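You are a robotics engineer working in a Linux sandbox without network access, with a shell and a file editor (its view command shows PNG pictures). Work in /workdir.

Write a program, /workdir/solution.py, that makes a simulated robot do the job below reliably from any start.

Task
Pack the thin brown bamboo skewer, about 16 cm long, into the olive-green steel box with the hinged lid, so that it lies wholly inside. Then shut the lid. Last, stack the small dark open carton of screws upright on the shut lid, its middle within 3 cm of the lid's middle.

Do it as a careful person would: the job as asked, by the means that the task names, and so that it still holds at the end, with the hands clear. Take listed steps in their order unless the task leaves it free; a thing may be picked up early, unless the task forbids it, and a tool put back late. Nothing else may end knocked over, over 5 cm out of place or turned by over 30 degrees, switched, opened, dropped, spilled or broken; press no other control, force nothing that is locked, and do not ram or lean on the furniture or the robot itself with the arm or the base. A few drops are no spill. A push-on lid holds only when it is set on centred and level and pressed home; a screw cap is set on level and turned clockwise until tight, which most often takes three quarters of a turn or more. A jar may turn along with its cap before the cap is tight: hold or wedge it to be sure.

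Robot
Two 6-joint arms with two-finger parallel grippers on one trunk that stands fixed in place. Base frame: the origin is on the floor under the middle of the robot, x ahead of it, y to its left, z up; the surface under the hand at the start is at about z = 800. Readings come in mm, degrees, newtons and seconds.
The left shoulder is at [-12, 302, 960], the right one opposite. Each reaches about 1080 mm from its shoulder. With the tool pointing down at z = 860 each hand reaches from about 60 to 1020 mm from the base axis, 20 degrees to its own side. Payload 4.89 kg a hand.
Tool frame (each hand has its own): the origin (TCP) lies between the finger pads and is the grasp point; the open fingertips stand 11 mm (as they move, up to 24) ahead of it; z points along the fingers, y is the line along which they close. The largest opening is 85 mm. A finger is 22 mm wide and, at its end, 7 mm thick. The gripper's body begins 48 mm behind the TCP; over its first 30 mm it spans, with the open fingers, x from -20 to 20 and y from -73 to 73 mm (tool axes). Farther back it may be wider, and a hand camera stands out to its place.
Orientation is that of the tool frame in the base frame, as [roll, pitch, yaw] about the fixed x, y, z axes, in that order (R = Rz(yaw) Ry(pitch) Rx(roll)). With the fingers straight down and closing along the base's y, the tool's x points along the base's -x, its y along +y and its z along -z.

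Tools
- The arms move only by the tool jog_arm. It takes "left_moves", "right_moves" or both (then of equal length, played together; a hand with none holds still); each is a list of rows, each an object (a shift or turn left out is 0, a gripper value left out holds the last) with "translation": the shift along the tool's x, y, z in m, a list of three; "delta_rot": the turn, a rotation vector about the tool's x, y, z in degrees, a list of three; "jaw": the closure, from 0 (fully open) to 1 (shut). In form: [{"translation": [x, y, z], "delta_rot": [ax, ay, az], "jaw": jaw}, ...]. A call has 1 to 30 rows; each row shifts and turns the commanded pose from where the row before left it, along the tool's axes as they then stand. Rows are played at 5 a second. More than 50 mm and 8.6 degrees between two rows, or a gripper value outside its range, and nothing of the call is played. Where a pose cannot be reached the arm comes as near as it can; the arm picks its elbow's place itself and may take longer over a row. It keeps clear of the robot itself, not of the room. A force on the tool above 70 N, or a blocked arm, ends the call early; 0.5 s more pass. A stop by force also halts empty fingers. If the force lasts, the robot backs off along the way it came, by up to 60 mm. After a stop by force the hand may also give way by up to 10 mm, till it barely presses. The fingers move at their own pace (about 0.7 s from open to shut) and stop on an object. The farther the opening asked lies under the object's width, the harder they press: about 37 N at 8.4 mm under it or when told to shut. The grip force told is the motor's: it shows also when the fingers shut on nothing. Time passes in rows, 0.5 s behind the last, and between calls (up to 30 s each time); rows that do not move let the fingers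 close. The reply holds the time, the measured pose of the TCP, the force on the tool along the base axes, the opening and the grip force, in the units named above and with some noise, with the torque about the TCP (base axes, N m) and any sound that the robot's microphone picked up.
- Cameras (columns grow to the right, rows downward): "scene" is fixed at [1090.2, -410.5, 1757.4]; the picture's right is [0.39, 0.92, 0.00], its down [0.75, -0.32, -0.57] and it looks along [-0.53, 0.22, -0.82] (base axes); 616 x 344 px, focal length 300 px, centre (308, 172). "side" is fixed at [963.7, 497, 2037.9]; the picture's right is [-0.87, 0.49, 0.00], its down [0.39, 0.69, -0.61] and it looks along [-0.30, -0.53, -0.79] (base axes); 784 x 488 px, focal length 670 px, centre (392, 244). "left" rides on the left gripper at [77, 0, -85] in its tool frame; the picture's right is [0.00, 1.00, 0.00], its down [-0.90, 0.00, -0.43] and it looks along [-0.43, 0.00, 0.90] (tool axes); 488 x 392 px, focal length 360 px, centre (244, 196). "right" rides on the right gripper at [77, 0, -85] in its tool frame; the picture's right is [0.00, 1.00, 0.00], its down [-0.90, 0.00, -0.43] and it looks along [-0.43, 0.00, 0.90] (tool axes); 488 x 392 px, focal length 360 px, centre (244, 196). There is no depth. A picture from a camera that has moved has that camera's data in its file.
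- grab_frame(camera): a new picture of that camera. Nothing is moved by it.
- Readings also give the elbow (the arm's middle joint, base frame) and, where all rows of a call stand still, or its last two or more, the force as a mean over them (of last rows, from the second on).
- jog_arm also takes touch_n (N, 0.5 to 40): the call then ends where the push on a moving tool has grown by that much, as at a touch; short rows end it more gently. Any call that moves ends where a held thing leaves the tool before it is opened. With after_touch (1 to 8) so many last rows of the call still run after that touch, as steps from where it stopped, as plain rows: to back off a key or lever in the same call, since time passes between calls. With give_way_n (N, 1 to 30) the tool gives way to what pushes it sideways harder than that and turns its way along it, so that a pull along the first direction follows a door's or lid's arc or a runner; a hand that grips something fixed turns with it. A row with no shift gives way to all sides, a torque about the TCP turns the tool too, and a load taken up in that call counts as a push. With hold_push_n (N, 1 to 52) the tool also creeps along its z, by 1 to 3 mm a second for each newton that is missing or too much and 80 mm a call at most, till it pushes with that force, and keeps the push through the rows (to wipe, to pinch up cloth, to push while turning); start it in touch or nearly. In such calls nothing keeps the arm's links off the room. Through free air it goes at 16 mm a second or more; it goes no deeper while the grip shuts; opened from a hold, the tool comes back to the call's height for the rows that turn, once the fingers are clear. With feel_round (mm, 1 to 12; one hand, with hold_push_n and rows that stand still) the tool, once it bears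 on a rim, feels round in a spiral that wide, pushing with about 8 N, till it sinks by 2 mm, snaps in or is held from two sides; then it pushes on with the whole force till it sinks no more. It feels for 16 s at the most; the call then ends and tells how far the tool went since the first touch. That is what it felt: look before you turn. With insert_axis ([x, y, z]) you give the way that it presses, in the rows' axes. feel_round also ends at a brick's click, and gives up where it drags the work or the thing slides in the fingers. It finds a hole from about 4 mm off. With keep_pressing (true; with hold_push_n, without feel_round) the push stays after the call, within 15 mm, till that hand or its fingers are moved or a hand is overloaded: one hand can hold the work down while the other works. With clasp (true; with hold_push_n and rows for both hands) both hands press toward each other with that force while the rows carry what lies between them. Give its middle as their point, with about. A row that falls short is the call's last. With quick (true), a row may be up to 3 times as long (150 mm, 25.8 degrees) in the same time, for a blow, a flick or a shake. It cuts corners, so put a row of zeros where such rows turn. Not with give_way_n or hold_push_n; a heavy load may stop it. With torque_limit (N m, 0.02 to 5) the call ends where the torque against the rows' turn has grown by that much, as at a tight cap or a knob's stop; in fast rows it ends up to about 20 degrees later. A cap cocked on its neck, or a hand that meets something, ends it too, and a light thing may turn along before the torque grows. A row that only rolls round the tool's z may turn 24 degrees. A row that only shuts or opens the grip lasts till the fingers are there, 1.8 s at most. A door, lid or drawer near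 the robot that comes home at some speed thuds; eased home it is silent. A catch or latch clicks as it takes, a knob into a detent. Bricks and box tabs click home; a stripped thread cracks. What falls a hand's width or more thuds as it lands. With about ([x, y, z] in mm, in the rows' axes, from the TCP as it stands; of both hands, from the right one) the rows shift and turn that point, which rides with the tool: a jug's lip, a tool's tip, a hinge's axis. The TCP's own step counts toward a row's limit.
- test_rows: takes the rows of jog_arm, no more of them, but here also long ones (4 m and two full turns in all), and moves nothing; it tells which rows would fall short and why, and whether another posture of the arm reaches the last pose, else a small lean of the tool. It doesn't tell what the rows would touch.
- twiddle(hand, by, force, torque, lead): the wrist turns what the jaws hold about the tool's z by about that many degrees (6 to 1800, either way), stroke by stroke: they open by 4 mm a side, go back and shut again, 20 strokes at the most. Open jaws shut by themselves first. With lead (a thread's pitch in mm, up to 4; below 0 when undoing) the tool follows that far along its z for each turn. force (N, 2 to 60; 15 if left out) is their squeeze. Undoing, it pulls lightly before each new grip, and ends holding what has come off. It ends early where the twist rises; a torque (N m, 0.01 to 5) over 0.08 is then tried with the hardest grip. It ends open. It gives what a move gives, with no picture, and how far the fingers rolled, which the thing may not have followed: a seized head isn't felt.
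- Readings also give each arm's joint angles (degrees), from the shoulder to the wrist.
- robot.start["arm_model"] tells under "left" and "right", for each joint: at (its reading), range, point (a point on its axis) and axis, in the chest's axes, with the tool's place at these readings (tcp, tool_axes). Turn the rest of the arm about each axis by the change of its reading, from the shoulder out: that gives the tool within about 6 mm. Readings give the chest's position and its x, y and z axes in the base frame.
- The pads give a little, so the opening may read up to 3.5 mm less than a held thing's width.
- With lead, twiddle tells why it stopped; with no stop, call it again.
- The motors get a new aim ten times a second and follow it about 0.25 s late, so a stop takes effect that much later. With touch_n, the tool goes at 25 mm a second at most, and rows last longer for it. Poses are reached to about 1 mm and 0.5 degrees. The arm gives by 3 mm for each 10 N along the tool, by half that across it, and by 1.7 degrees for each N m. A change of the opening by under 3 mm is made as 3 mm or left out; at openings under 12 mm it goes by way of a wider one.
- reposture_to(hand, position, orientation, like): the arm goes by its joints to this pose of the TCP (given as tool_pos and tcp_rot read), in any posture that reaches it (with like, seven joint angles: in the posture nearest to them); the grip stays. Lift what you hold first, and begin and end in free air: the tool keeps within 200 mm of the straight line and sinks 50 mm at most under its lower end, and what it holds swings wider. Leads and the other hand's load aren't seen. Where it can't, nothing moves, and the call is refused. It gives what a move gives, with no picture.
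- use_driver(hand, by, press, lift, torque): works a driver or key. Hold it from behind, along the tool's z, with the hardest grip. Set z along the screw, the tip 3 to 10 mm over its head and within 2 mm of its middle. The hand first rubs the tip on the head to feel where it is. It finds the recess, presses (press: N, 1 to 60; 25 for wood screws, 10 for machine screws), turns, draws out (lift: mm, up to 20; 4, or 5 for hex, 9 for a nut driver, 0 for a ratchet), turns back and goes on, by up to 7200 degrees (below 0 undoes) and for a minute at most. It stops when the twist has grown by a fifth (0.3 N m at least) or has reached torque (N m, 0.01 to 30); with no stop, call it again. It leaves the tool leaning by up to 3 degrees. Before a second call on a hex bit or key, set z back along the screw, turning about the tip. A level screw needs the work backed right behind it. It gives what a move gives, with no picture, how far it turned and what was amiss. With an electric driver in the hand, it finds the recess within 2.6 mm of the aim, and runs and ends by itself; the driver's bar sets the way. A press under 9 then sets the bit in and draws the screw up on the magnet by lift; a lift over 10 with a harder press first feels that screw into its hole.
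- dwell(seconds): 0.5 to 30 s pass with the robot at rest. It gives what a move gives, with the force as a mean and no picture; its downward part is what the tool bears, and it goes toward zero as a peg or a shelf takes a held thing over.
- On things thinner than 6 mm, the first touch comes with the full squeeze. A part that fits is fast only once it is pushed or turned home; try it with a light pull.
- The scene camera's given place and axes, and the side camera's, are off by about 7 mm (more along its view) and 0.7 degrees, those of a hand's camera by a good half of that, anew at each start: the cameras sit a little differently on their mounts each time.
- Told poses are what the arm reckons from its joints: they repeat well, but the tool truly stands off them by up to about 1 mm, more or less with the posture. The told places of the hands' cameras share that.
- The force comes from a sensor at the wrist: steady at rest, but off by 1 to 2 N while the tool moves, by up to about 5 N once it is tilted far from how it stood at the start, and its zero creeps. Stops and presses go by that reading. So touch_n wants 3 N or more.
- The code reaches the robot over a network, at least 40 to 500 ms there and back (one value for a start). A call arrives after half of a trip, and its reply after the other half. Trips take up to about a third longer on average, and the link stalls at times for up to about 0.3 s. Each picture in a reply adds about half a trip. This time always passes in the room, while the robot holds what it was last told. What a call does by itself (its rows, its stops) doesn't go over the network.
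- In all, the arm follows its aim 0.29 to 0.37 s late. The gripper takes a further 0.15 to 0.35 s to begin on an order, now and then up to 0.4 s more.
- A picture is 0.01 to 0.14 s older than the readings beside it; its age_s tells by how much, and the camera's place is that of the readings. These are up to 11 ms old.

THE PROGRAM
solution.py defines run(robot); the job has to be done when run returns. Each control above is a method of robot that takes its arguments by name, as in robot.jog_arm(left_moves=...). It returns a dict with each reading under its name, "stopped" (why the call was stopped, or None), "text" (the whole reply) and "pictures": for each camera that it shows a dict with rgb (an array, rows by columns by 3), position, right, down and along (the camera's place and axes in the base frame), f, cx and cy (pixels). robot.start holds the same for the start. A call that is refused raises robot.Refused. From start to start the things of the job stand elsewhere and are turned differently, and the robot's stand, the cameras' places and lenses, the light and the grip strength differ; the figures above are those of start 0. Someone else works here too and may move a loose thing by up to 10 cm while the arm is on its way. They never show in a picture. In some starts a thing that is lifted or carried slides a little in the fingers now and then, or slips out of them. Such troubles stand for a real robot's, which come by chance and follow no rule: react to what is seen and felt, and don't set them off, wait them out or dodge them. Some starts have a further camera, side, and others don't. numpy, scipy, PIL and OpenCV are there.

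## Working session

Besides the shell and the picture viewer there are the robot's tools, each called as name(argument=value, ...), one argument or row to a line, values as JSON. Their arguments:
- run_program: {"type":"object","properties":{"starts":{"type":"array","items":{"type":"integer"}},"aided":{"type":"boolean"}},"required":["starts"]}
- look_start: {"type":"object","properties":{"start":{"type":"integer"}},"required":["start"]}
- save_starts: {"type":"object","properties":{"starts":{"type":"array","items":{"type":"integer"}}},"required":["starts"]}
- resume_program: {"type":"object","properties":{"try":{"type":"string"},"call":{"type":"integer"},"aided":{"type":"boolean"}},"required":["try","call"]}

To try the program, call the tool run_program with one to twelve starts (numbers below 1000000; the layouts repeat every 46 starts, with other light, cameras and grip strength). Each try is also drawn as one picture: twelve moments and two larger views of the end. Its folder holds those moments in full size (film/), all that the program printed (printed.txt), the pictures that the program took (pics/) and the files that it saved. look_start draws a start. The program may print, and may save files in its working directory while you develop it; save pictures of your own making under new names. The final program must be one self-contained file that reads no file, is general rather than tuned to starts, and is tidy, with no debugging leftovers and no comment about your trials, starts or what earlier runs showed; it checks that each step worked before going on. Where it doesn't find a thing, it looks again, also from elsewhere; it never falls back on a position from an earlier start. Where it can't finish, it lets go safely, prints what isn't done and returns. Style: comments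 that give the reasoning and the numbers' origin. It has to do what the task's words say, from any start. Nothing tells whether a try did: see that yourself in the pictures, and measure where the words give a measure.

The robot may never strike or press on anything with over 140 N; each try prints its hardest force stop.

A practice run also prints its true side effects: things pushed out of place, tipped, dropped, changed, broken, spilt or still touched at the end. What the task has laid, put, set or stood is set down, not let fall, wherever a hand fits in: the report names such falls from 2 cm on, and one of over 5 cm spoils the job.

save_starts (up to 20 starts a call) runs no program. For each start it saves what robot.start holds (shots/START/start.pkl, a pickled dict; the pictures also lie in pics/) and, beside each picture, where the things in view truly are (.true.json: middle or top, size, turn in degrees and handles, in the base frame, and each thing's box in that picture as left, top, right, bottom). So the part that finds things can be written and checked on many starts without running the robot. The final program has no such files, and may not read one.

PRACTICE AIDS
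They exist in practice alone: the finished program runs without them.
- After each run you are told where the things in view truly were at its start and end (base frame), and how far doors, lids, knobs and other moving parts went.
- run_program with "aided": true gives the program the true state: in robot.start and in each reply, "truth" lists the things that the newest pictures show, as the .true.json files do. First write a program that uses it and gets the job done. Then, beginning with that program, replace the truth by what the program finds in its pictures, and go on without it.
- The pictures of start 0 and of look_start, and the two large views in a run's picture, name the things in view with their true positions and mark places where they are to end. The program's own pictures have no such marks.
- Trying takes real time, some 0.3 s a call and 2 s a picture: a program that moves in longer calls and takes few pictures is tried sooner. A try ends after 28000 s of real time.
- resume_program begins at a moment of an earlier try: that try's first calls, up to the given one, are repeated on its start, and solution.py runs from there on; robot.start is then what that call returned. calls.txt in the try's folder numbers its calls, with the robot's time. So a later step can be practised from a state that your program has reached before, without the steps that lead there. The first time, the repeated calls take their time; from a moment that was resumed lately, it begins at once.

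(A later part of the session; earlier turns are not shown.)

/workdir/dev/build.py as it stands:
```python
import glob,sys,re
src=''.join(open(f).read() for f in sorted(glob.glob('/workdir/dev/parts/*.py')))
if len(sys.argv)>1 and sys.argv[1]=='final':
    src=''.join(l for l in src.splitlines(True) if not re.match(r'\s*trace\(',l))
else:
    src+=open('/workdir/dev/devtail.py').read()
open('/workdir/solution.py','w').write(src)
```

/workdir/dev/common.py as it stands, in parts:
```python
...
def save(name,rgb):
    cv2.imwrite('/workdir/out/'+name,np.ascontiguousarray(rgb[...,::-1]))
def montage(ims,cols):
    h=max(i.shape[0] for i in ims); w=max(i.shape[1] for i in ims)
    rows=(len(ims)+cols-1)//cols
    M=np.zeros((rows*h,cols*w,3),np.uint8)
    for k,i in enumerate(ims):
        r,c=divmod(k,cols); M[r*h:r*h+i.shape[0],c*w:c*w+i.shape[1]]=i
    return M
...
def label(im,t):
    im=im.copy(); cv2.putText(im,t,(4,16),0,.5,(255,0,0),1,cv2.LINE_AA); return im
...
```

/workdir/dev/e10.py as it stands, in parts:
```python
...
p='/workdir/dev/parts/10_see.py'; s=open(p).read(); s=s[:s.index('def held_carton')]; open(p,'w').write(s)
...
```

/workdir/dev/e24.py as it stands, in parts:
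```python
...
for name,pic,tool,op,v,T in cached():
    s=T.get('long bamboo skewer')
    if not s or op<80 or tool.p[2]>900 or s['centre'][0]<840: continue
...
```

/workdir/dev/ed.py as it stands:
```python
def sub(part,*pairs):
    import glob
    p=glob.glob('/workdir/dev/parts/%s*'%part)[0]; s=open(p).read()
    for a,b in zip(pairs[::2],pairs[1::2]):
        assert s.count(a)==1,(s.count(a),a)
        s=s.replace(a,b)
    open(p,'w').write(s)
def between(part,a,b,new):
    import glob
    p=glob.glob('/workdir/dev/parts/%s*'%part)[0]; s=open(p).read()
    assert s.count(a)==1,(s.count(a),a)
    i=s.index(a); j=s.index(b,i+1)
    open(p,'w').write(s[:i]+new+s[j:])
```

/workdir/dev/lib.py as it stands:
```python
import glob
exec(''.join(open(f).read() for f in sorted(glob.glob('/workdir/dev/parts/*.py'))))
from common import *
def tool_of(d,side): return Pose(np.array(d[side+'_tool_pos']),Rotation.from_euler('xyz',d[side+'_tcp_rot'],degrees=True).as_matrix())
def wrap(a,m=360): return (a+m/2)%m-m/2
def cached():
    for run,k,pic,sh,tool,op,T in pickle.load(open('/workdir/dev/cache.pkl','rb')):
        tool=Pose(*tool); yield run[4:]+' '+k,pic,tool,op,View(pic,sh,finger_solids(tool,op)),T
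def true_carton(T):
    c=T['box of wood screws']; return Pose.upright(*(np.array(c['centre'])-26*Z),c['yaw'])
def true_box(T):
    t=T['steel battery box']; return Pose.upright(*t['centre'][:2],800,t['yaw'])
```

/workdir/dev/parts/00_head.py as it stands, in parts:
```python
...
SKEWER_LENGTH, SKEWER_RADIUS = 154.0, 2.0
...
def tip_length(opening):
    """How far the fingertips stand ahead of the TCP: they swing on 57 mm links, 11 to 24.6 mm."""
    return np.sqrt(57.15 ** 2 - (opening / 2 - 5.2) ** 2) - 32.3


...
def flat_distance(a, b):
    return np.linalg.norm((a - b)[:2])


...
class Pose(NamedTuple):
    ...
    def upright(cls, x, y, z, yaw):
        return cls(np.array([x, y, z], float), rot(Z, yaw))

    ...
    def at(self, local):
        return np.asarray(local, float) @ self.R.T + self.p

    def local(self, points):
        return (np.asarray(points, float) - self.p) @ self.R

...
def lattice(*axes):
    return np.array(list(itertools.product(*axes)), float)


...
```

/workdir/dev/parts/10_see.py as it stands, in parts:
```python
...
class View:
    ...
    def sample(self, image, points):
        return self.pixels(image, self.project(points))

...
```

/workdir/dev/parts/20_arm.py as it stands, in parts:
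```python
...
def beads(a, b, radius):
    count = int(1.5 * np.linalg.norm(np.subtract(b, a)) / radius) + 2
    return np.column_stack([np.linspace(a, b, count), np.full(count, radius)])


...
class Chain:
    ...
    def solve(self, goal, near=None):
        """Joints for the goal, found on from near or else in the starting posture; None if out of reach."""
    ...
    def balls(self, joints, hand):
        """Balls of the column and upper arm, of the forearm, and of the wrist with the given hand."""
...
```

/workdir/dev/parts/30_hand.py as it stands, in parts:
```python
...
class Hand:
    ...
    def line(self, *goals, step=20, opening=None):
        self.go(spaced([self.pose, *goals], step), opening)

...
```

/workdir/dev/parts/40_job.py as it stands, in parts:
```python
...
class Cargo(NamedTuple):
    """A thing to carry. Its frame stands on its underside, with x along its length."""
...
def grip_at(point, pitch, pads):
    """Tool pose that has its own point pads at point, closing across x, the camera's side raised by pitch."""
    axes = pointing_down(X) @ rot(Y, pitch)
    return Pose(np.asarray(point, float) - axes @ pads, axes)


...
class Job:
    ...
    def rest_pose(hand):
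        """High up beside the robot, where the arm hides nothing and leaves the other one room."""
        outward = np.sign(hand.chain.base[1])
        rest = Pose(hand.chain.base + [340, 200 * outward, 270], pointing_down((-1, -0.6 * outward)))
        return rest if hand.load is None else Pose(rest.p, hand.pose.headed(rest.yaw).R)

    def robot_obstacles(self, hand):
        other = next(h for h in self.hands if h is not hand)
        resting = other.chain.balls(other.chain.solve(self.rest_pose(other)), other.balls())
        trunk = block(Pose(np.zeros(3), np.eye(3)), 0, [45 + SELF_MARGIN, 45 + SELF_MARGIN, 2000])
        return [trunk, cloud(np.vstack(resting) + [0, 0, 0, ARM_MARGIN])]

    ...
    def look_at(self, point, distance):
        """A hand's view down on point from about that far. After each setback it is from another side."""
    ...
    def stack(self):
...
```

View /workdir/out/m.png

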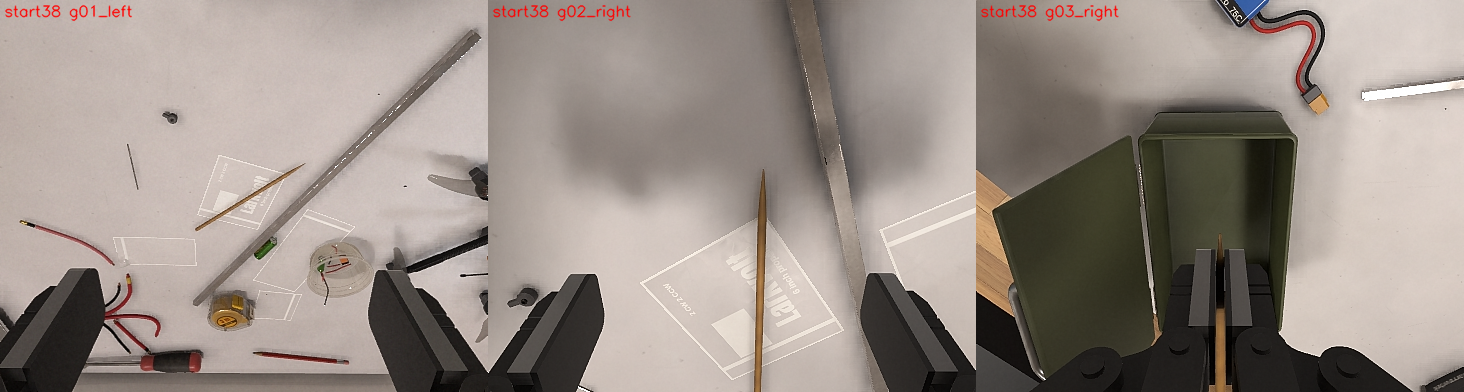

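```bash
cd /workdir/dev; cat > e25.py <<'E'
from common import *
import glob,sys
from PIL import Image
import numpy as np
f=sorted(glob.glob('/workdir/runs/018_start38/film/*'))
print(Image.open(f[0]).size)
save('m.png',montage([label(np.array(Image.open(x).convert('RGB')),x[-10:]) for x in (f[0],f[11])],2))
E
python3 e25.py
```

```text
(640, 400)
```

View /workdir/out/m.png

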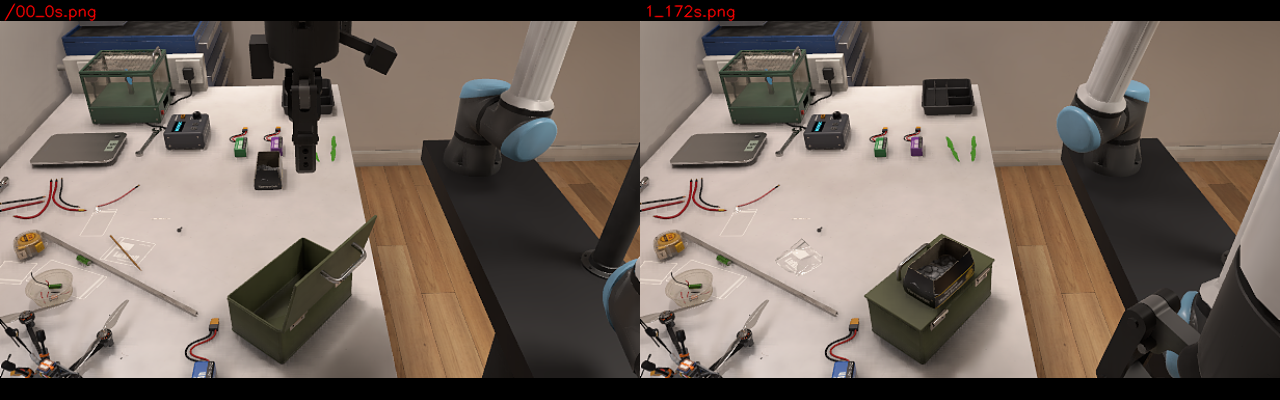

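```bash
cd /workdir/dev; cat > e25.py <<'E'
from common import *
import glob,sys,re,os
from PIL import Image
import numpy as np
ims=[]
for d in sorted(sum((glob.glob('/workdir/runs/%s*'%a) for a in sys.argv[1:]),[])):
    f=sorted(glob.glob(d+'/film/*'))
    L=[l for l in open(d+'/log.txt') if ' take ' in l] if os.path.exists(d+'/log.txt') else ['']
    m=re.findall(r'\(([-\d.]+) [-\d.]+ [-\d.]+\|[-\d]+ ([-\d]+) ([-\d.]+)\)',L[0])
    tag='%s a%s p%s y%s'%(d.split('start')[1],m[1][0][:-2],m[1][1],m[0][2][:-2]) if m else d.split('start')[1]
    a,b=(np.array(Image.open(x).convert('RGB')) for x in (f[0],f[-1]))
    ims.append((tag,a,b))
out=[]
for tag,a,b in ims:
    out.append(label(np.hstack([cv2.resize(x[170:330,20:260],None,fx=1,fy=1) for x in (a,b)]),tag))
for k in range(0,len(out),16):
    save('m%d.png'%(k//16),montage(out[k:k+16],4))
E
python3 e25.py 016 017 018
```

```text
(no output)
```

View /workdir/out/m0.png

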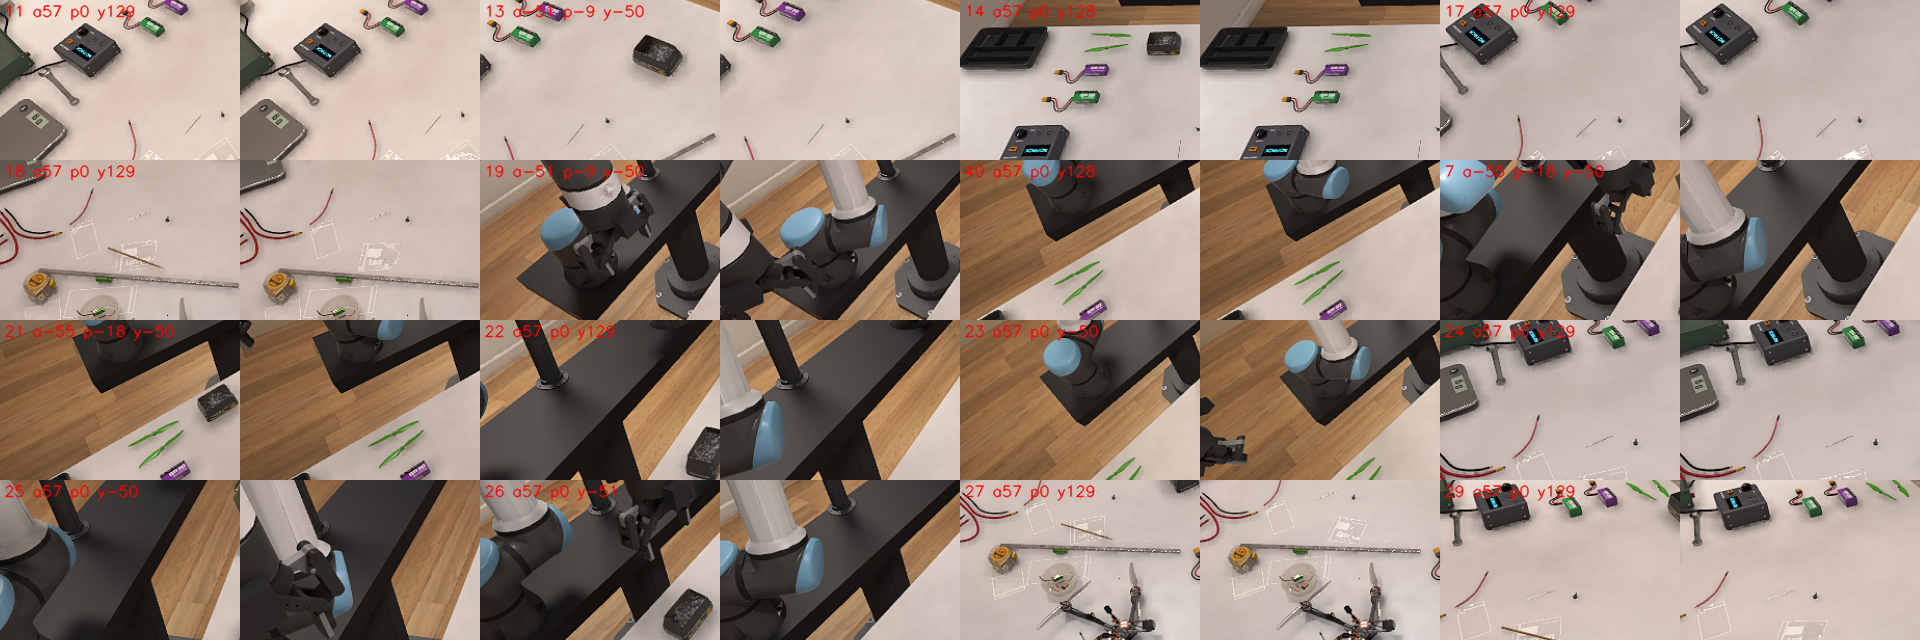

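```bash
cd /workdir/dev; cat > e26.py <<'E'
from lib import *
acc=[]
for name,pic,tool,op,v,T in cached():
    s=T.get('long bamboo skewer')
    if not s or op<80 or tool.p[2]>900 or s['centre'][0]<840: continue
    s=Pose.upright(*s['centre'][:2],800.5,s['yaw'])
    if flat_distance(s.p,tool.p)>100: continue
    xs=np.arange(-100,100,.25); ys=np.arange(70,-70,-.25)
    P=s.at(np.stack(np.broadcast_arrays(xs[None,:],ys[:,None],0.),-1))
    im=np.stack([v.sample(np.float32(pic['rgb'][...,k]),P) for k in range(3)],-1).astype(np.uint8)
    for g in range(-90,91,10):
        cv2.line(im,(400+4*g,0),(400+4*g,20),(255,0,0),1); cv2.putText(im,str(g),(390+4*g,35),0,0.4,(255,0,0))
    acc.append((name,s.local(tool.p)[0],im))
print([(n,round(x)) for n,x,_ in acc])
a=[i for n,x,i in acc if x<0][:2]+[i for n,x,i in acc if x>0][:2]
save('m.png',montage(a,2))
E
python3 e26.py; grep -h " width " /workdir/runs/01[0-5]*/log.txt | awk '$3<7{print $3}' | sort | uniq -c
```

```text
[('start10 g03_right', -57), ('start15 g07_left', -52), ('start28 g04_left', -65), ('start40 g02_left', -66), ('start44 g03_left', -63), ('start5 g02_left', -53), ('start6 g03_right', -58), ('start7 g03_left', -59), ('start11 g02_right', -57), ('start13 g02_left', -63), ('start14 g02_left', -68), ('start17 g02_right', -57), ('start18 g02_left', -67), ('start19 g11_right', -49), ('start40 g02_left', -65), ('start7 g03_left', -60), ('start21 g03_left', -48), ('start22 g02_left', -70), ('start23 g02_right', 56), ('start23 g05_right', -55), ('start24 g03_left', -68), ('start25 g02_right', 55), ('start26 g08_right', 61), ('start27 g03_right', -61), ('start29 g02_right', -54), ('start30 g02_left', -68), ('start31 g02_left', -68), ('start32 g02_left', -52), ('start33 g02_right', -54), ('start34 g02_left', -67), ('start35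 g02_right', -58), ('start36 g02_right', -53), ('start37 g06_right', 63), ('start38 g02_right', -55), ('start39 g02_left', -52), ('start41 g02_left', -66), ('start42 g03_right', -57), ('start45 g02_left', -67)]
      4 0.00
     20 4.00
      6 4.10
      4 4.20
      1 4.40
```

View /workdir/out/m.png

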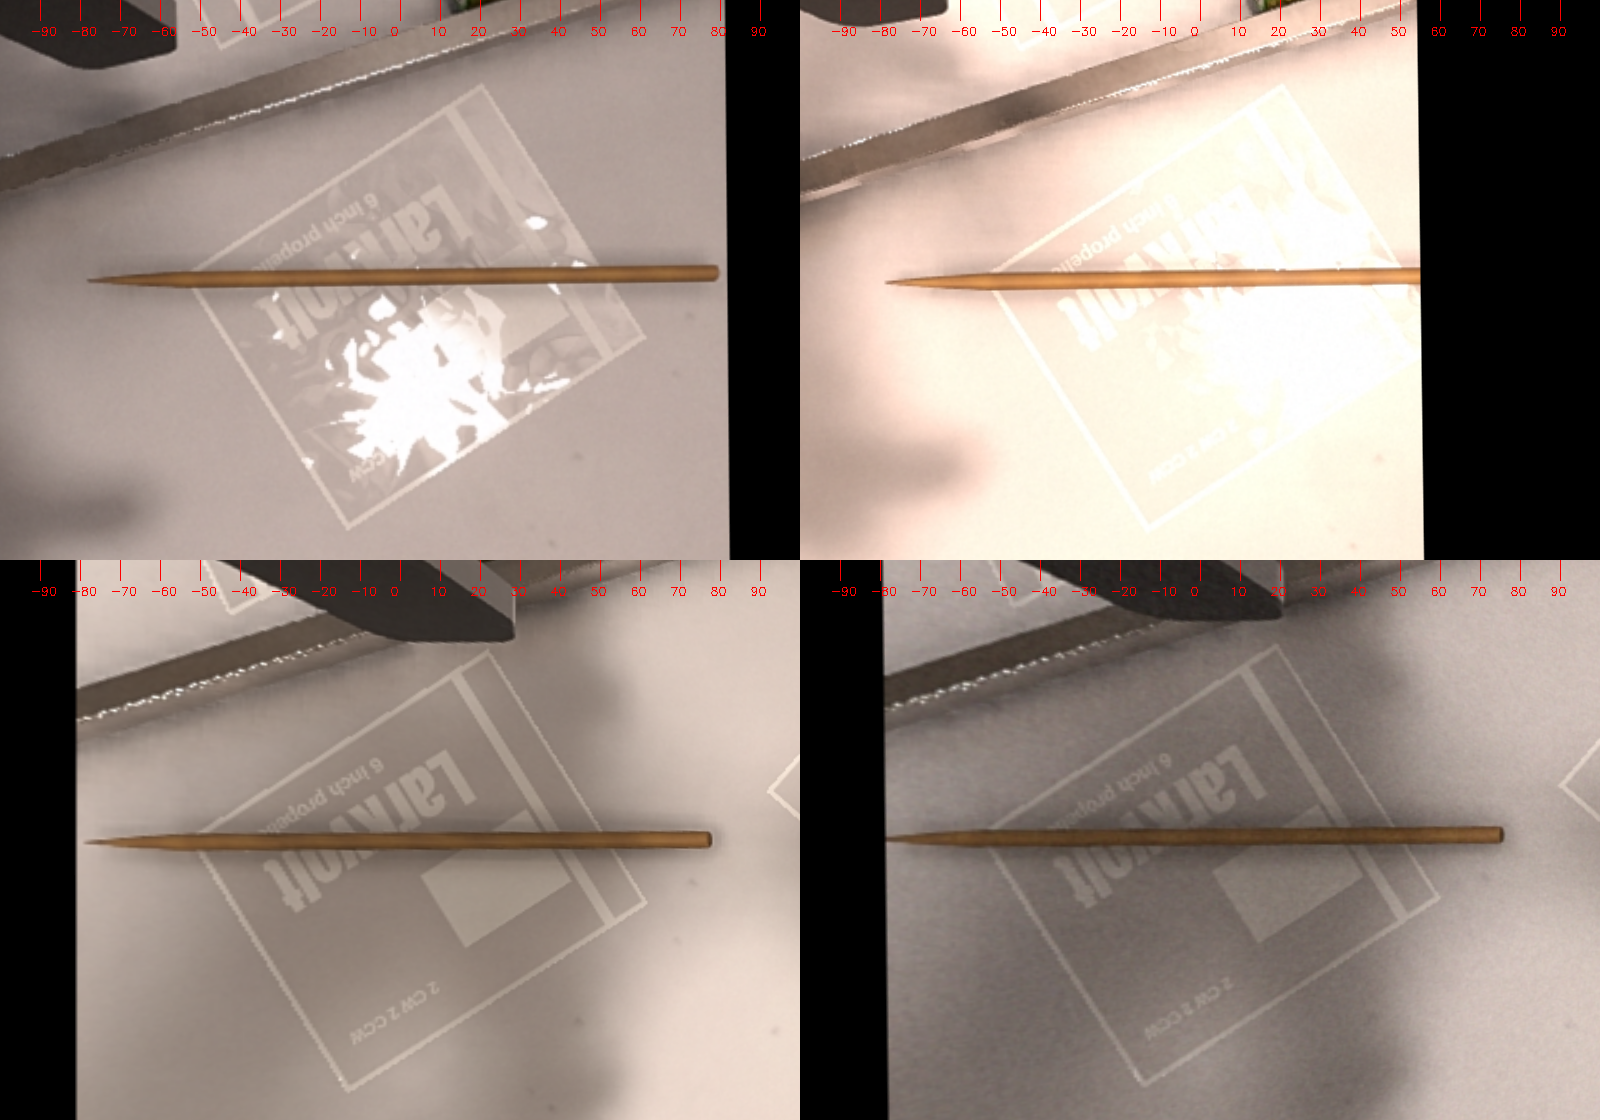

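```bash
cd /workdir/dev; python3 feas2.py > /tmp/f_old.txt & 
python3 - <<'E'
import time; time.sleep(3)
from ed import *
between('40','# The very tips take the skewer','# 30 mm up, the pads cover','''# The very tips take the skewer: an upright hand with their whole width, a pitched one with their lower
# corner. Loose film may lie under its middle 110 mm and would be pinched along, so they keep to an end.
SKEWER = Cargo("skewer", 2 * SKEWER_RADIUS, 18.0, (235, 150), 12.0,
               beads((-SKEWER_LENGTH / 2, 0, 6), (SKEWER_LENGTH / 2, 0, 6), 6),
               [(pitch - 2 * end, grip_at((end * (62 if pitch else 68), 0, SKEWER_RADIUS), pitch,
                                          (-9 if pitch else 0, 0, tip_length(4) - SKEWER_RADIUS)))
                for pitch, end in lattice((0, 9, 18, 27), (-1, 1))])
''')
E
sed -n 15,32p parts/40_job.py; python3 feas2.py > /tmp/f_new.txt; wait; paste -d'|' <(cut -d'|' -f1,2 /tmp/f_old.txt) <(cut -d'|' -f2 /tmp/f_new.txt)
```

```text
    axes = pointing_down(X) @ rot(Y, pitch)
    return Pose(np.asarray(point, float) - axes @ pads, axes)


# The very tips take the skewer: an upright hand with their whole width, a pitched one with their lower
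# corner. Loose film may lie under its middle 110 mm and would be pinched along, so they keep to an end.
SKEWER = Cargo("skewer", 2 * SKEWER_RADIUS, 18.0, (235, 150), 12.0,
               beads((-SKEWER_LENGTH / 2, 0, 6), (SKEWER_LENGTH / 2, 0, 6), 6),
               [(pitch - 2 * end, grip_at((end * (62 if pitch else 68), 0, SKEWER_RADIUS), pitch,
                                          (-9 if pitch else 0, 0, tip_length(4) - SKEWER_RADIUS)))
                for pitch, end in lattice((0, 9, 18, 27), (-1, 1))])
# 30 mm up, the pads cover the carton's widest part, and their slim ends fit beside the lid's handle.
CARTON = Cargo("carton", 2 * CARTON_HALF[1], FULL_OPENING, (100, 65), 3.0,
               beads((-25, 0, 30), (25, 0, 30), 38),
               [(abs(pitch) + 0.5 * abs(along) + 3 * (height - 30), grip_at((along, 0, height), pitch, (0, 0, 0)))
                for pitch, along, height in lattice((0, -12, 12, 24), (0, 20), (30, 35))])

# The carton's middle goes this far toward the hinge from the box's, so that a finger, opened by
0 [526. -63.] 159 [ 946. -134.] [ 487. -240.] | r pitch 0 along 57 z 24 | r pitch 0 along 68 z 24 
1 [466. 106.] 122 [ 896. -134.] [ 508. -159.] | r pitch 0 along 57 z 24 | r pitch 0 along 68 z 24 
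2 [445.  48.] 103 [ 896. -134.] [ 434. -147.] | r pitch 0 along 57 z 24 | r pitch 0 along 68 z 24 
3 [550. 212.] 6 [946. -34.] [494. -94.] | NONE | l pitch 9 along -56 z 25 
4 [527. 446.] 93 [896. -34.] [ 530. -146.] | l pitch 0 along 57 z 24 | l pitch 0 along 68 z 24 
5 [472. 473.] -88 [846. -34.] [ 415. -244.] | l pitch 0 along 57 z 24 | l pitch 0 along 68 z 24 
6 [561. 180.] -100 [946. -84.] [ 584. -231.] | NONE | NONE 
7 [601.  36.] 64 [946. -84.] [ 618. -205.] | NONE | NONE 
8 [489. -66.] 163 [ 846. -134.] [ 560. -280.] | r pitch 0 along 57 z 24 | r pitch 0 along 68 z 24 
9 [548. -85.] 31 [ 896. -134.] [ 435. -291.] | r pitch 0 along 57 z 24 | r pitch 0 along 68 z 24 
10 [630. 281.] -83 [946. -84.] [589.  -5.] | NONE | NONE 
11 [517. -33.] 30 [896. -34.] [ 421. -277.] | r pitch 0 along 57 z 24 | r pitch 0 along 68 z 24 
12 [491.  32.] -179 [ 846. -134.] [ 446. -270.] | r pitch 0 along 57 z 24 | r pitch 0 along 68 z 24 
13 [507. 412.] -90 [896. -84.] [ 596. -146.] | r pitch 9 along -51 z 25 | r pitch 9 along -56 z 25 
14 [499. 196.] 121 [846. -84.] [ 441. -302.] | r pitch 0 along 57 z 24 | r pitch 0 along 68 z 24 
15 [509.   4.] -11 [946. -34.] [ 670. -139.] | NONE | l pitch 9 along -56 z 25 
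16 [471.  19.] 93 [846. -34.] [ 435. -193.] | r pitch 0 along 57 z 24 | r pitch 0 along 68 z 24 
17 [437.  85.] -85 [896. -84.] [ 464. -100.] | r pitch 0 along 57 z 24 | r pitch 0 along 68 z 24 
18 [423. 328.] -134 [846. -84.] [ 503. -346.] | r pitch 0 along 57 z 24 | r pitch 0 along 68 z 24 
19 [533. 334.] 66 [ 946. -134.] [628.  42.] | r pitch 0 along 57 z 24 | r pitch 0 along 68 z 24 
20 [635. -91.] -118 [946. -84.] [ 631. -304.] | NONE | NONE 
21 [569. 176.] 88 [946. -34.] [ 515. -263.] | NONE | l pitch 9 along -56 z 25 
22 [491. 230.] -74 [896. -34.] [ 491. -143.] | r pitch 0 along 57 z 24 | r pitch 0 along 68 z 24 
23 [486. 340.] 14 [ 896. -134.] [ 451. -102.] | r pitch 0 along 57 z 24 | r pitch 0 along 68 z 24 
24 [560.  40.] 13 [896. -34.] [ 414. -209.] | r pitch 0 along 57 z 24 | r pitch 0 along 68 z 24 
25 [508.  37.] 87 [ 896. -134.] [ 501. -289.] | r pitch 0 along 57 z 24 | r pitch 0 along 68 z 24 
26 [460. 185.] 122 [846. -34.] [ 441. -219.] | r pitch 0 along 57 z 24 | r pitch 0 along 68 z 24 
27 [531. 433.] 128 [ 946. -134.] [ 661. -182.] | NONE | NONE 
28 [570. 123.] -81 [896. -34.] [446.  81.] | r pitch 0 along 57 z 24 | r pitch 0 along 68 z 24 
29 [514. 222.] 57 [896. -84.] [ 439. -316.] | r pitch 0 along 57 z 24 | r pitch 0 along 68 z 24 
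30 [527. 434.] -10 [896. -34.] [495. -47.] | l pitch 0 along 57 z 24 | l pitch 0 along 68 z 24 
31 [460.  68.] -103 [846. -84.] [ 404. -175.] | r pitch 0 along 57 z 24 | r pitch 0 along 68 z 24 
32 [438. 441.] -51 [846. -34.] [ 426. -155.] | l pitch 0 along 57 z 24 | l pitch 0 along 68 z 24 
33 [580. 169.] -68 [ 946. -134.] [ 616. -258.] | r pitch 9 along -51 z 25 | r pitch 0 along 68 z 24 
34 [492.  63.] 90 [846. -84.] [ 459. -241.] | r pitch 0 along 57 z 24 | r pitch 0 along 68 z 24 
35 [550.  49.] -177 [896. -84.] [ 579. -213.] | r pitch 0 along 57 z 24 | r pitch 0 along 68 z 24 
36 [505.  56.] 161 [896. -84.] [ 475. -207.] | r pitch 0 along 57 z 24 | r pitch 0 along 68 z 24 
37 [464. 172.] -151 [ 846. -134.] [375.   1.] | r pitch 0 along 57 z 24 | r pitch 0 along 68 z 24 
38 [544.  97.] 49 [896. -84.] [ 607. -363.] | r pitch 0 along 57 z 24 | r pitch 0 along 68 z 24 
39 [485. 169.] -93 [846. -34.] [412. -43.] | r pitch 0 along 57 z 24 | r pitch 0 along 68 z 24 
40 [507. 491.] 88 [846. -84.] [535.  83.] | l pitch 0 along 57 z 24 | l pitch 0 along 68 z 24 
41 [400.  48.] -84 [846. -84.] [ 460. -357.] | r pitch 0 along 57 z 24 | r pitch 0 along 68 z 24 
42 [610. 320.] -79 [946. -84.] [ 514. -113.] | NONE | NONE 
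43 [441. 111.] 91 [ 896. -134.] [561.  73.] | r pitch 0 along 57 z 24 | r pitch 0 along 68 z 24 
44 [ 611. -122.] -103 [946. -84.] [ 506. -361.] | NONE | NONE 
45 [476. 387.] -87 [846. -84.] [ 363. -209.] | r pitch 0 along 57 z 24 | r pitch 0 along 68 z 24 
```

```bash
cd /workdir/dev; python3 - <<'E'
from ed import *
sub('40','''        resting = other.chain.balls(other.chain.solve(self.rest_pose(other)), other.balls())
''','''        joints = other.chain.solve(self.rest_pose(other))
        resting = other.chain.balls(other.joints if joints is None else joints, other.balls())
''')
E
cat >> devtail.py <<'E'
_leave=Job.leave
def leave(s):
    h,p=s.tried[0]; s.look_at(np.r_[p.p[:2]+[20,-25],800],330); _leave(s)
Job.leave=leave
E
python3 build.py
```

```text
(no output)
```

run_program(
  starts=[38,3,13,15,21,25,6,33],
  aided=true,
)

```text
start 38: the program ran to its end; ended at 175 s after 65 calls; force stops 0; side effects: none; picture: runs/019_start38/film.png
truly, at the start (base frame, mm): long bamboo skewer middle [896.0, -84.0, 802.0], turned -51.0 degrees; steel battery box middle [544.0, 97.0, 842.0], turned 49.0 degrees; battery box lid middle [481.0, 151.0, 949.0], turned to 105.0 degrees (shut 0.0, open 105.0); box of wood screws middle [607.0, -363.0, 826.0], turned -90.0 degrees; flight battery middle [685.0, 250.0, 814.0], turned -90.0 degrees; red lead of the blue battery middle [696.0, 174.0, 804.0]; blue battery plug middle [685.0, 121.0, 804.0], turned 0.0 degrees
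truly, at the end (base frame, mm): long bamboo skewer middle [544.0, 96.0, 806.0], turned -129.0 degrees; steel battery box middle [545.0, 97.0, 842.0], turned 51.0 degrees; battery box lid middle [547.0, 95.0, 890.0], turned to -0.0 degrees (shut 0.0, open 105.0); box of wood screws middle [531.0, 110.0, 917.0], turned -130.0 degrees; anticlockwise spare propeller middle [430.0, -510.0, 803.0], turned -96.0 degrees; clockwise spare propeller middle [490.0, -510.0, 803.0], turned -78.0 degrees
truly, parts that move: battery box lid turns from 0 (shut) to 105 (open) degrees: 105 at the start, -0 to 105 on the way, -0 at the end; front left motor turns from 0 (shut) to 360 (open) degrees: -0 at the start, -0 to -0 on the way, -0 at the end; flight camera turns from 0 (shut) to 50 (open) degrees: 17 at the start, 17 to 17 on the way, 17 at the end; quadcopter battery connector turns from -10 (shut) to 60 (open) degrees: -0 at the start, -0 to -0 on the way, -0 at the end; front right motor turns from 0 (shut) to 360 (open) degrees: -0 at the start, -0 to -0 on the way, -0 at the end; charger go key slides from 0 (shut) to 2 (open) mm: -0 at the start, -0 to -0 on the way, -0 at the end; charger end key slides from 0 (shut) to 2 (open) mm: -0 at the start, -0 to -0 on the way, -0 at the end; charger mode dial turns from 0 (shut) to 120 (open) degrees: 120 at the start, 120 to 120 on the way, 120 at the end
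Done: the skewer is packed, the lid shut and the carton stacked on it.

start 3: the program ran to its end; ended at 187 s after 85 calls; force stops 0; side effects: none; picture: runs/019_start3/film.png
truly, at the start (base frame, mm): long bamboo skewer middle [946.0, -34.0, 802.0], turned -51.0 degrees; steel battery box middle [550.0, 212.0, 842.0], turned 6.0 degrees; battery box lid middle [542.0, 295.0, 949.0], turned to 105.0 degrees (shut 0.0, open 105.0); box of wood screws middle [494.0, -94.0, 826.0], turned -90.0 degrees; anticlockwise spare propeller middle [480.0, -460.0, 803.0], turned -96.0 degrees; clockwise spare propeller middle [540.0, -460.0, 803.0], turned -78.0 degrees; flight battery middle [640.0, -460.0, 814.0], turned -90.0 degrees; purple battery plug middle [640.0, -589.0, 804.0], turned 0.0 degrees; red lead of the purple battery middle [651.0, -536.0, 804.0]
truly, at the end (base frame, mm): long bamboo skewer middle [546.0, 212.0, 806.0], turned 5.0 degrees; steel battery box middle [550.0, 210.0, 842.0], turned 6.0 degrees; battery box lid middle [550.0, 208.0, 890.0], turned to -0.0 degrees (shut 0.0, open 105.0); box of wood screws middle [550.0, 229.0, 917.0], turned -175.0 degrees
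truly, parts that move: battery box lid turns from 0 (shut) to 105 (open) degrees: 105 at the start, -0 to 105 on the way, -0 at the end; front left motor turns from 0 (shut) to 360 (open) degrees: -0 at the start, -0 to -0 on the way, -0 at the end; rear left motor turns from 0 (shut) to 360 (open) degrees: 0 at the start, 0 to 0 on the way, 0 at the end; flight camera turns from 0 (shut) to 50 (open) degrees: 17 at the start, 17 to 17 on the way, 17 at the end; pitch stick turns from -26 (shut) to 26 (open) degrees: 0 at the start, 0 to 0 on the way, 0 at the end; quadcopter battery connector turns from -10 (shut) to 60 (open) degrees: -0 at the start, -0 to -0 on the way, -0 at the end; throttle stick turns from -26 (shut) to 26 (open) degrees: -26 at the start, -26 to -26 on the way, -26 at the end
Done: the skewer is packed, the lid shut and the carton stacked on it.

start 13: the program ran to its end; ended at 142 s after 66 calls; force stops 0; side effects: none; picture: runs/019_start13/film.png
truly, at the start (base frame, mm): long bamboo skewer middle [896.0, -84.0, 802.0], turned -51.0 degrees; steel battery box middle [507.0, 412.0, 842.0], turned -90.0 degrees; battery box lid middle [590.0, 413.0, 949.0], turned to 105.0 degrees (shut 0.0, open 105.0); box of wood screws middle [596.0, -146.0, 826.0], turned -90.0 degrees
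truly, at the end (base frame, mm): long bamboo skewer middle [505.0, 413.0, 806.0], turned -90.0 degrees; steel battery box middle [505.0, 413.0, 842.0], turned -90.0 degrees; battery box lid middle [503.0, 413.0, 890.0], turned to -0.0 degrees (shut 0.0, open 105.0); box of wood screws middle [522.0, 412.0, 917.0], turned 91.0 degrees; anticlockwise spare propeller middle [430.0, -510.0, 803.0], turned -96.0 degrees; clockwise spare propeller middle [490.0, -510.0, 803.0], turned -78.0 degrees
truly, parts that move: battery box lid turns from 0 (shut) to 105 (open) degrees: 105 at the start, -0 to 105 on the way, -0 at the end; pitch stick turns from -26 (shut) to 26 (open) degrees: 0 at the start, 0 to 0 on the way, 0 at the end; beeper switch slides from 0 (shut) to 10 (open) mm: 0 at the start, 0 to 0 on the way, 0 at the end; throttle stick turns from -26 (shut) to 26 (open) degrees: -26 at the start, -26 to -26 on the way, -26 at the end; radio power switch slides from 0 (shut) to 10 (open) mm: 0 at the start, 0 to 0 on the way, 0 at the end; front left motor turns from 0 (shut) to 360 (open) degrees: -0 at the start, -0 to -0 on the way, -0 at the end; rear left motor turns from 0 (shut) to 360 (open) degrees: 0 at the start, 0 to 0 on the way, 0 at the end; board holder thumbscrew turns from 0 (shut) to 300 (open) degrees: 300 at the start, 300 to 300 on the way, 300 at the end
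Done: the skewer is packed, the lid shut and the carton stacked on it.

start 15: the program ran to its end; ended at 154 s after 69 calls; force stops 0; side effects: none; picture: runs/019_start15/film.png
truly, at the start (base frame, mm): long bamboo skewer middle [946.0, -34.0, 802.0], turned -51.0 degrees; steel battery box middle [509.0, 4.0, 842.0], turned -11.0 degrees; battery box lid middle [524.0, 86.0, 949.0], turned to 105.0 degrees (shut 0.0, open 105.0); box of wood screws middle [670.0, -139.0, 826.0], turned -90.0 degrees
truly, at the end (base frame, mm): long bamboo skewer middle [514.0, -7.0, 806.0], turned -11.0 degrees; steel battery box middle [518.0, -8.0, 842.0], turned -11.0 degrees; battery box lid middle [518.0, -10.0, 890.0], turned to -0.0 degrees (shut 0.0, open 105.0); box of wood screws middle [523.0, 7.0, 917.0], turned 169.0 degrees
truly, parts that move: battery box lid turns from 0 (shut) to 105 (open) degrees: 105 at the start, -0 to 105 on the way, -0 at the end; front left motor turns from 0 (shut) to 360 (open) degrees: -0 at the start, -0 to -0 on the way, -0 at the end; rear left motor turns from 0 (shut) to 360 (open) degrees: 0 at the start, 0 to 0 on the way, 0 at the end; flight camera turns from 0 (shut) to 50 (open) degrees: 17 at the start, 17 to 17 on the way, 17 at the end
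Done: the skewer is packed, the lid shut and the carton stacked on it.

start 21: the program ran to its end; ended at 358 s after 155 calls; force stops 0; side effects: screw box was dropped, not set down; picture: runs/019_start21/film.png
truly, at the start (base frame, mm): long bamboo skewer middle [946.0, -34.0, 802.0], turned -51.0 degrees; steel battery box middle [569.0, 176.0, 842.0], turned 88.0 degrees; battery box lid middle [486.0, 179.0, 949.0], turned to 105.0 degrees (shut 0.0, open 105.0); box of wood screws middle [515.0, -263.0, 826.0], turned -90.0 degrees; arming switch middle [729.0, 520.0, 840.0], slid to 0.0 (shut 0.0, open 10.0); pitch stick middle [773.0, 517.0, 851.0], turned to 0.0 degrees (shut -26.0, open 26.0); flight battery middle [735.0, 300.0, 814.0], turned -90.0 degrees; radio power switch middle [777.0, 565.0, 840.0], slid to 0.0 (shut 0.0, open 10.0); beeper switch middle [729.0, 610.0, 840.0], slid to 0.0 (shut 0.0, open 10.0); throttle stick middle [764.0, 603.0, 849.0], turned to -26.0 degrees (shut -26.0, open 26.0); radio transmitter middle [769.0, 560.0, 818.0], turned -90.0 degrees; red lead of the blue battery middle [746.0, 224.0, 804.0]; black lead of the blue battery middle [756.0, 225.0, 803.0]
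truly, at the end (base frame, mm): long bamboo skewer middle [569.0, 176.0, 806.0], turned -93.0 degrees; steel battery box middle [569.0, 176.0, 842.0], turned 88.0 degrees; battery box lid middle [571.0, 175.0, 890.0], turned to -0.0 degrees (shut 0.0, open 105.0); box of wood screws middle [551.0, 175.0, 917.0], turned 87.0 degrees
truly, parts that move: battery box lid turns from 0 (shut) to 105 (open) degrees: 105 at the start, -0 to 105 on the way, -0 at the end; arming switch slides from 0 (shut) to 10 (open) mm: 0 at the start, 0 to 0 on the way, 0 at the end; pitch stick turns from -26 (shut) to 26 (open) degrees: 0 at the start, 0 to 0 on the way, 0 at the end; radio power switch slides from 0 (shut) to 10 (open) mm: 0 at the start, 0 to 0 on the way, 0 at the end; beeper switch slides from 0 (shut) to 10 (open) mm: 0 at the start, 0 to 0 on the way, 0 at the end; throttle stick turns from -26 (shut) to 26 (open) degrees: -26 at the start, -26 to -26 on the way, -26 at the end; front left motor turns from 0 (shut) to 360 (open) degrees: -0 at the start, -0 to -0 on the way, -0 at the end; rear left motor turns from 0 (shut) to 360 (open) degrees: 0 at the start, 0 to 0 on the way, 0 at the end
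Setback: what the hand held has slipped out.
Setback: the fingers missed the skewer.
Setback: what the hand held has slipped out.
Setback: the carton has slipped out.
Done: the skewer is packed, the lid shut and the carton stacked on it.

start 25: the program ran to its end; ended at 782 s after 345 calls; force stops 0; side effects: skewer was dropped, not set down; long bamboo skewer was let fall 19 cm into its place; picture: runs/019_start25/film.png
truly, at the start (base frame, mm): long bamboo skewer middle [896.0, -134.0, 802.0], turned -51.0 degrees; steel battery box middle [508.0, 37.0, 842.0], turned 87.0 degrees; battery box lid middle [425.0, 41.0, 949.0], turned to 105.0 degrees (shut 0.0, open 105.0); box of wood screws middle [501.0, -289.0, 826.0], turned -90.0 degrees
truly, at the end (base frame, mm): long bamboo skewer middle [489.0, 89.0, 849.0], turned -55.0 degrees; steel battery box middle [508.0, 37.0, 842.0], turned 87.0 degrees; battery box lid middle [425.0, 41.0, 949.0], turned to 105.0 degrees (shut 0.0, open 105.0); box of wood screws middle [501.0, -289.0, 826.0], turned -90.0 degrees; anticlockwise spare propeller middle [430.0, -560.0, 803.0], turned -96.0 degrees; clockwise spare propeller middle [490.0, -560.0, 803.0], turned -78.0 degrees; marker pen middle [430.0, 760.0, 809.0], turned -80.0 degrees
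truly, parts that move: battery box lid turns from 0 (shut) to 105 (open) degrees: 105 at the start, 105 to 105 on the way, 105 at the end; front left motor turns from 0 (shut) to 360 (open) degrees: -0 at the start, -0 to -0 on the way, -0 at the end; tape lock slides from 0 (shut) to 5 (open) mm: 0 at the start, 0 to 0 on the way, 0 at the end; flight camera turns from 0 (shut) to 50 (open) degrees: 17 at the start, 17 to 17 on the way, 17 at the end; arming switch slides from 0 (shut) to 10 (open) mm: 0 at the start, 0 to 0 on the way, 0 at the end; pitch stick turns from -26 (shut) to 26 (open) degrees: 0 at the start, 0 to 0 on the way, 0 at the end; front right motor turns from 0 (shut) to 360 (open) degrees: -0 at the start, -0 to -0 on the way, -0 at the end; quadcopter battery connector turns from -10 (shut) to 60 (open) degrees: -0 at the start, -0 to -0 on the way, -0 at the end
Setback: what the hand held has slipped out.
Setback: the skewer was not found.
Setback: the skewer was not found.
Setback: the skewer was not found.
Setback: the skewer was not found.
Setback: the skewer was not found.
Setback: the skewer was not found.
Setback: the skewer was not found.
Setback: the skewer was not found.
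Setback: no arm can bring the skewer to the box.
Not done, because no arm can bring the skewer to the box: pack the skewer, shut the lid, stack the carton.

start 6: the program ran to its end; ended at 219 s after 86 calls; force stops 0; side effects: none; picture: runs/019_start6/film.png
truly, at the start (base frame, mm): long bamboo skewer middle [946.0, -84.0, 802.0], turned -51.0 degrees; steel battery box middle [561.0, 180.0, 842.0], turned -100.0 degrees; battery box lid middle [643.0, 166.0, 949.0], turned to 105.0 degrees (shut 0.0, open 105.0); box of wood screws middle [584.0, -231.0, 826.0], turned -90.0 degrees; arming switch middle [729.0, 470.0, 840.0], slid to 0.0 (shut 0.0, open 10.0); pitch stick middle [773.0, 467.0, 851.0], turned to 0.0 degrees (shut -26.0, open 26.0); flight battery middle [735.0, 250.0, 814.0], turned -90.0 degrees; radio power switch middle [777.0, 515.0, 840.0], slid to 0.0 (shut 0.0, open 10.0); beeper switch middle [729.0, 560.0, 840.0], slid to 0.0 (shut 0.0, open 10.0); throttle stick middle [764.0, 553.0, 849.0], turned to -26.0 degrees (shut -26.0, open 26.0)
truly, at the end (base frame, mm): long bamboo skewer middle [559.0, 185.0, 806.0], turned -100.0 degrees; steel battery box middle [558.0, 181.0, 842.0], turned -100.0 degrees; battery box lid middle [556.0, 181.0, 890.0], turned to -0.0 degrees (shut 0.0, open 105.0); box of wood screws middle [574.0, 178.0, 917.0], turned 81.0 degrees
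truly, parts that move: battery box lid turns from 0 (shut) to 105 (open) degrees: 105 at the start, 0 to 105 on the way, -0 at the end; arming switch slides from 0 (shut) to 10 (open) mm: 0 at the start, 0 to 0 on the way, 0 at the end; pitch stick turns from -26 (shut) to 26 (open) degrees: 0 at the start, 0 to 0 on the way, 0 at the end; radio power switch slides from 0 (shut) to 10 (open) mm: 0 at the start, 0 to 0 on the way, 0 at the end; beeper switch slides from 0 (shut) to 10 (open) mm: 0 at the start, 0 to 0 on the way, 0 at the end; throttle stick turns from -26 (shut) to 26 (open) degrees: -26 at the start, -26 to -26 on the way, -26 at the end; front left motor turns from 0 (shut) to 360 (open) degrees: -0 at the start, -0 to -0 on the way, -0 at the end; rear left motor turns from 0 (shut) to 360 (open) degrees: 0 at the start, 0 to 0 on the way, 0 at the end
Done: the skewer is packed, the lid shut and the carton stacked on it.

start 33: the program ran to its end; ended at 156 s after 67 calls; force stops 0; side effects: none; picture: runs/019_start33/film.png
truly, at the start (base frame, mm): long bamboo skewer middle [946.0, -134.0, 802.0], turned -51.0 degrees; steel battery box middle [580.0, 169.0, 842.0], turned -68.0 degrees; battery box lid middle [657.0, 200.0, 949.0], turned to 105.0 degrees (shut 0.0, open 105.0); box of wood screws middle [616.0, -258.0, 826.0], turned -90.0 degrees
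truly, at the end (base frame, mm): long bamboo skewer middle [581.0, 165.0, 806.0], turned 112.0 degrees; steel battery box middle [579.0, 167.0, 842.0], turned -68.0 degrees; battery box lid middle [576.0, 166.0, 890.0], turned to -0.0 degrees (shut 0.0, open 105.0); box of wood screws middle [594.0, 173.0, 917.0], turned 112.0 degrees; anticlockwise spare propeller middle [480.0, -560.0, 803.0], turned -96.0 degrees; marker pen middle [480.0, 760.0, 809.0], turned -80.0 degrees
truly, parts that move: battery box lid turns from 0 (shut) to 105 (open) degrees: 105 at the start, -0 to 105 on the way, -0 at the end; arming switch slides from 0 (shut) to 10 (open) mm: 0 at the start, 0 to 0 on the way, 0 at the end; pitch stick turns from -26 (shut) to 26 (open) degrees: 0 at the start, 0 to 0 on the way, 0 at the end; front left motor turns from 0 (shut) to 360 (open) degrees: -0 at the start, -0 to -0 on the way, -0 at the end; rear left motor turns from 0 (shut) to 360 (open) degrees: 0 at the start, 0 to 0 on the way, 0 at the end; flight camera turns from 0 (shut) to 50 (open) degrees: 17 at the start, 17 to 17 on the way, 17 at the end; radio power switch slides from 0 (shut) to 10 (open) mm: 0 at the start, 0 to 0 on the way, 0 at the end; throttle stick turns from -26 (shut) to 26 (open) degrees: -26 at the start, -26 to -26 on the way, -26 at the end
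Done: the skewer is packed, the lid shut and the carton stacked on it.
```

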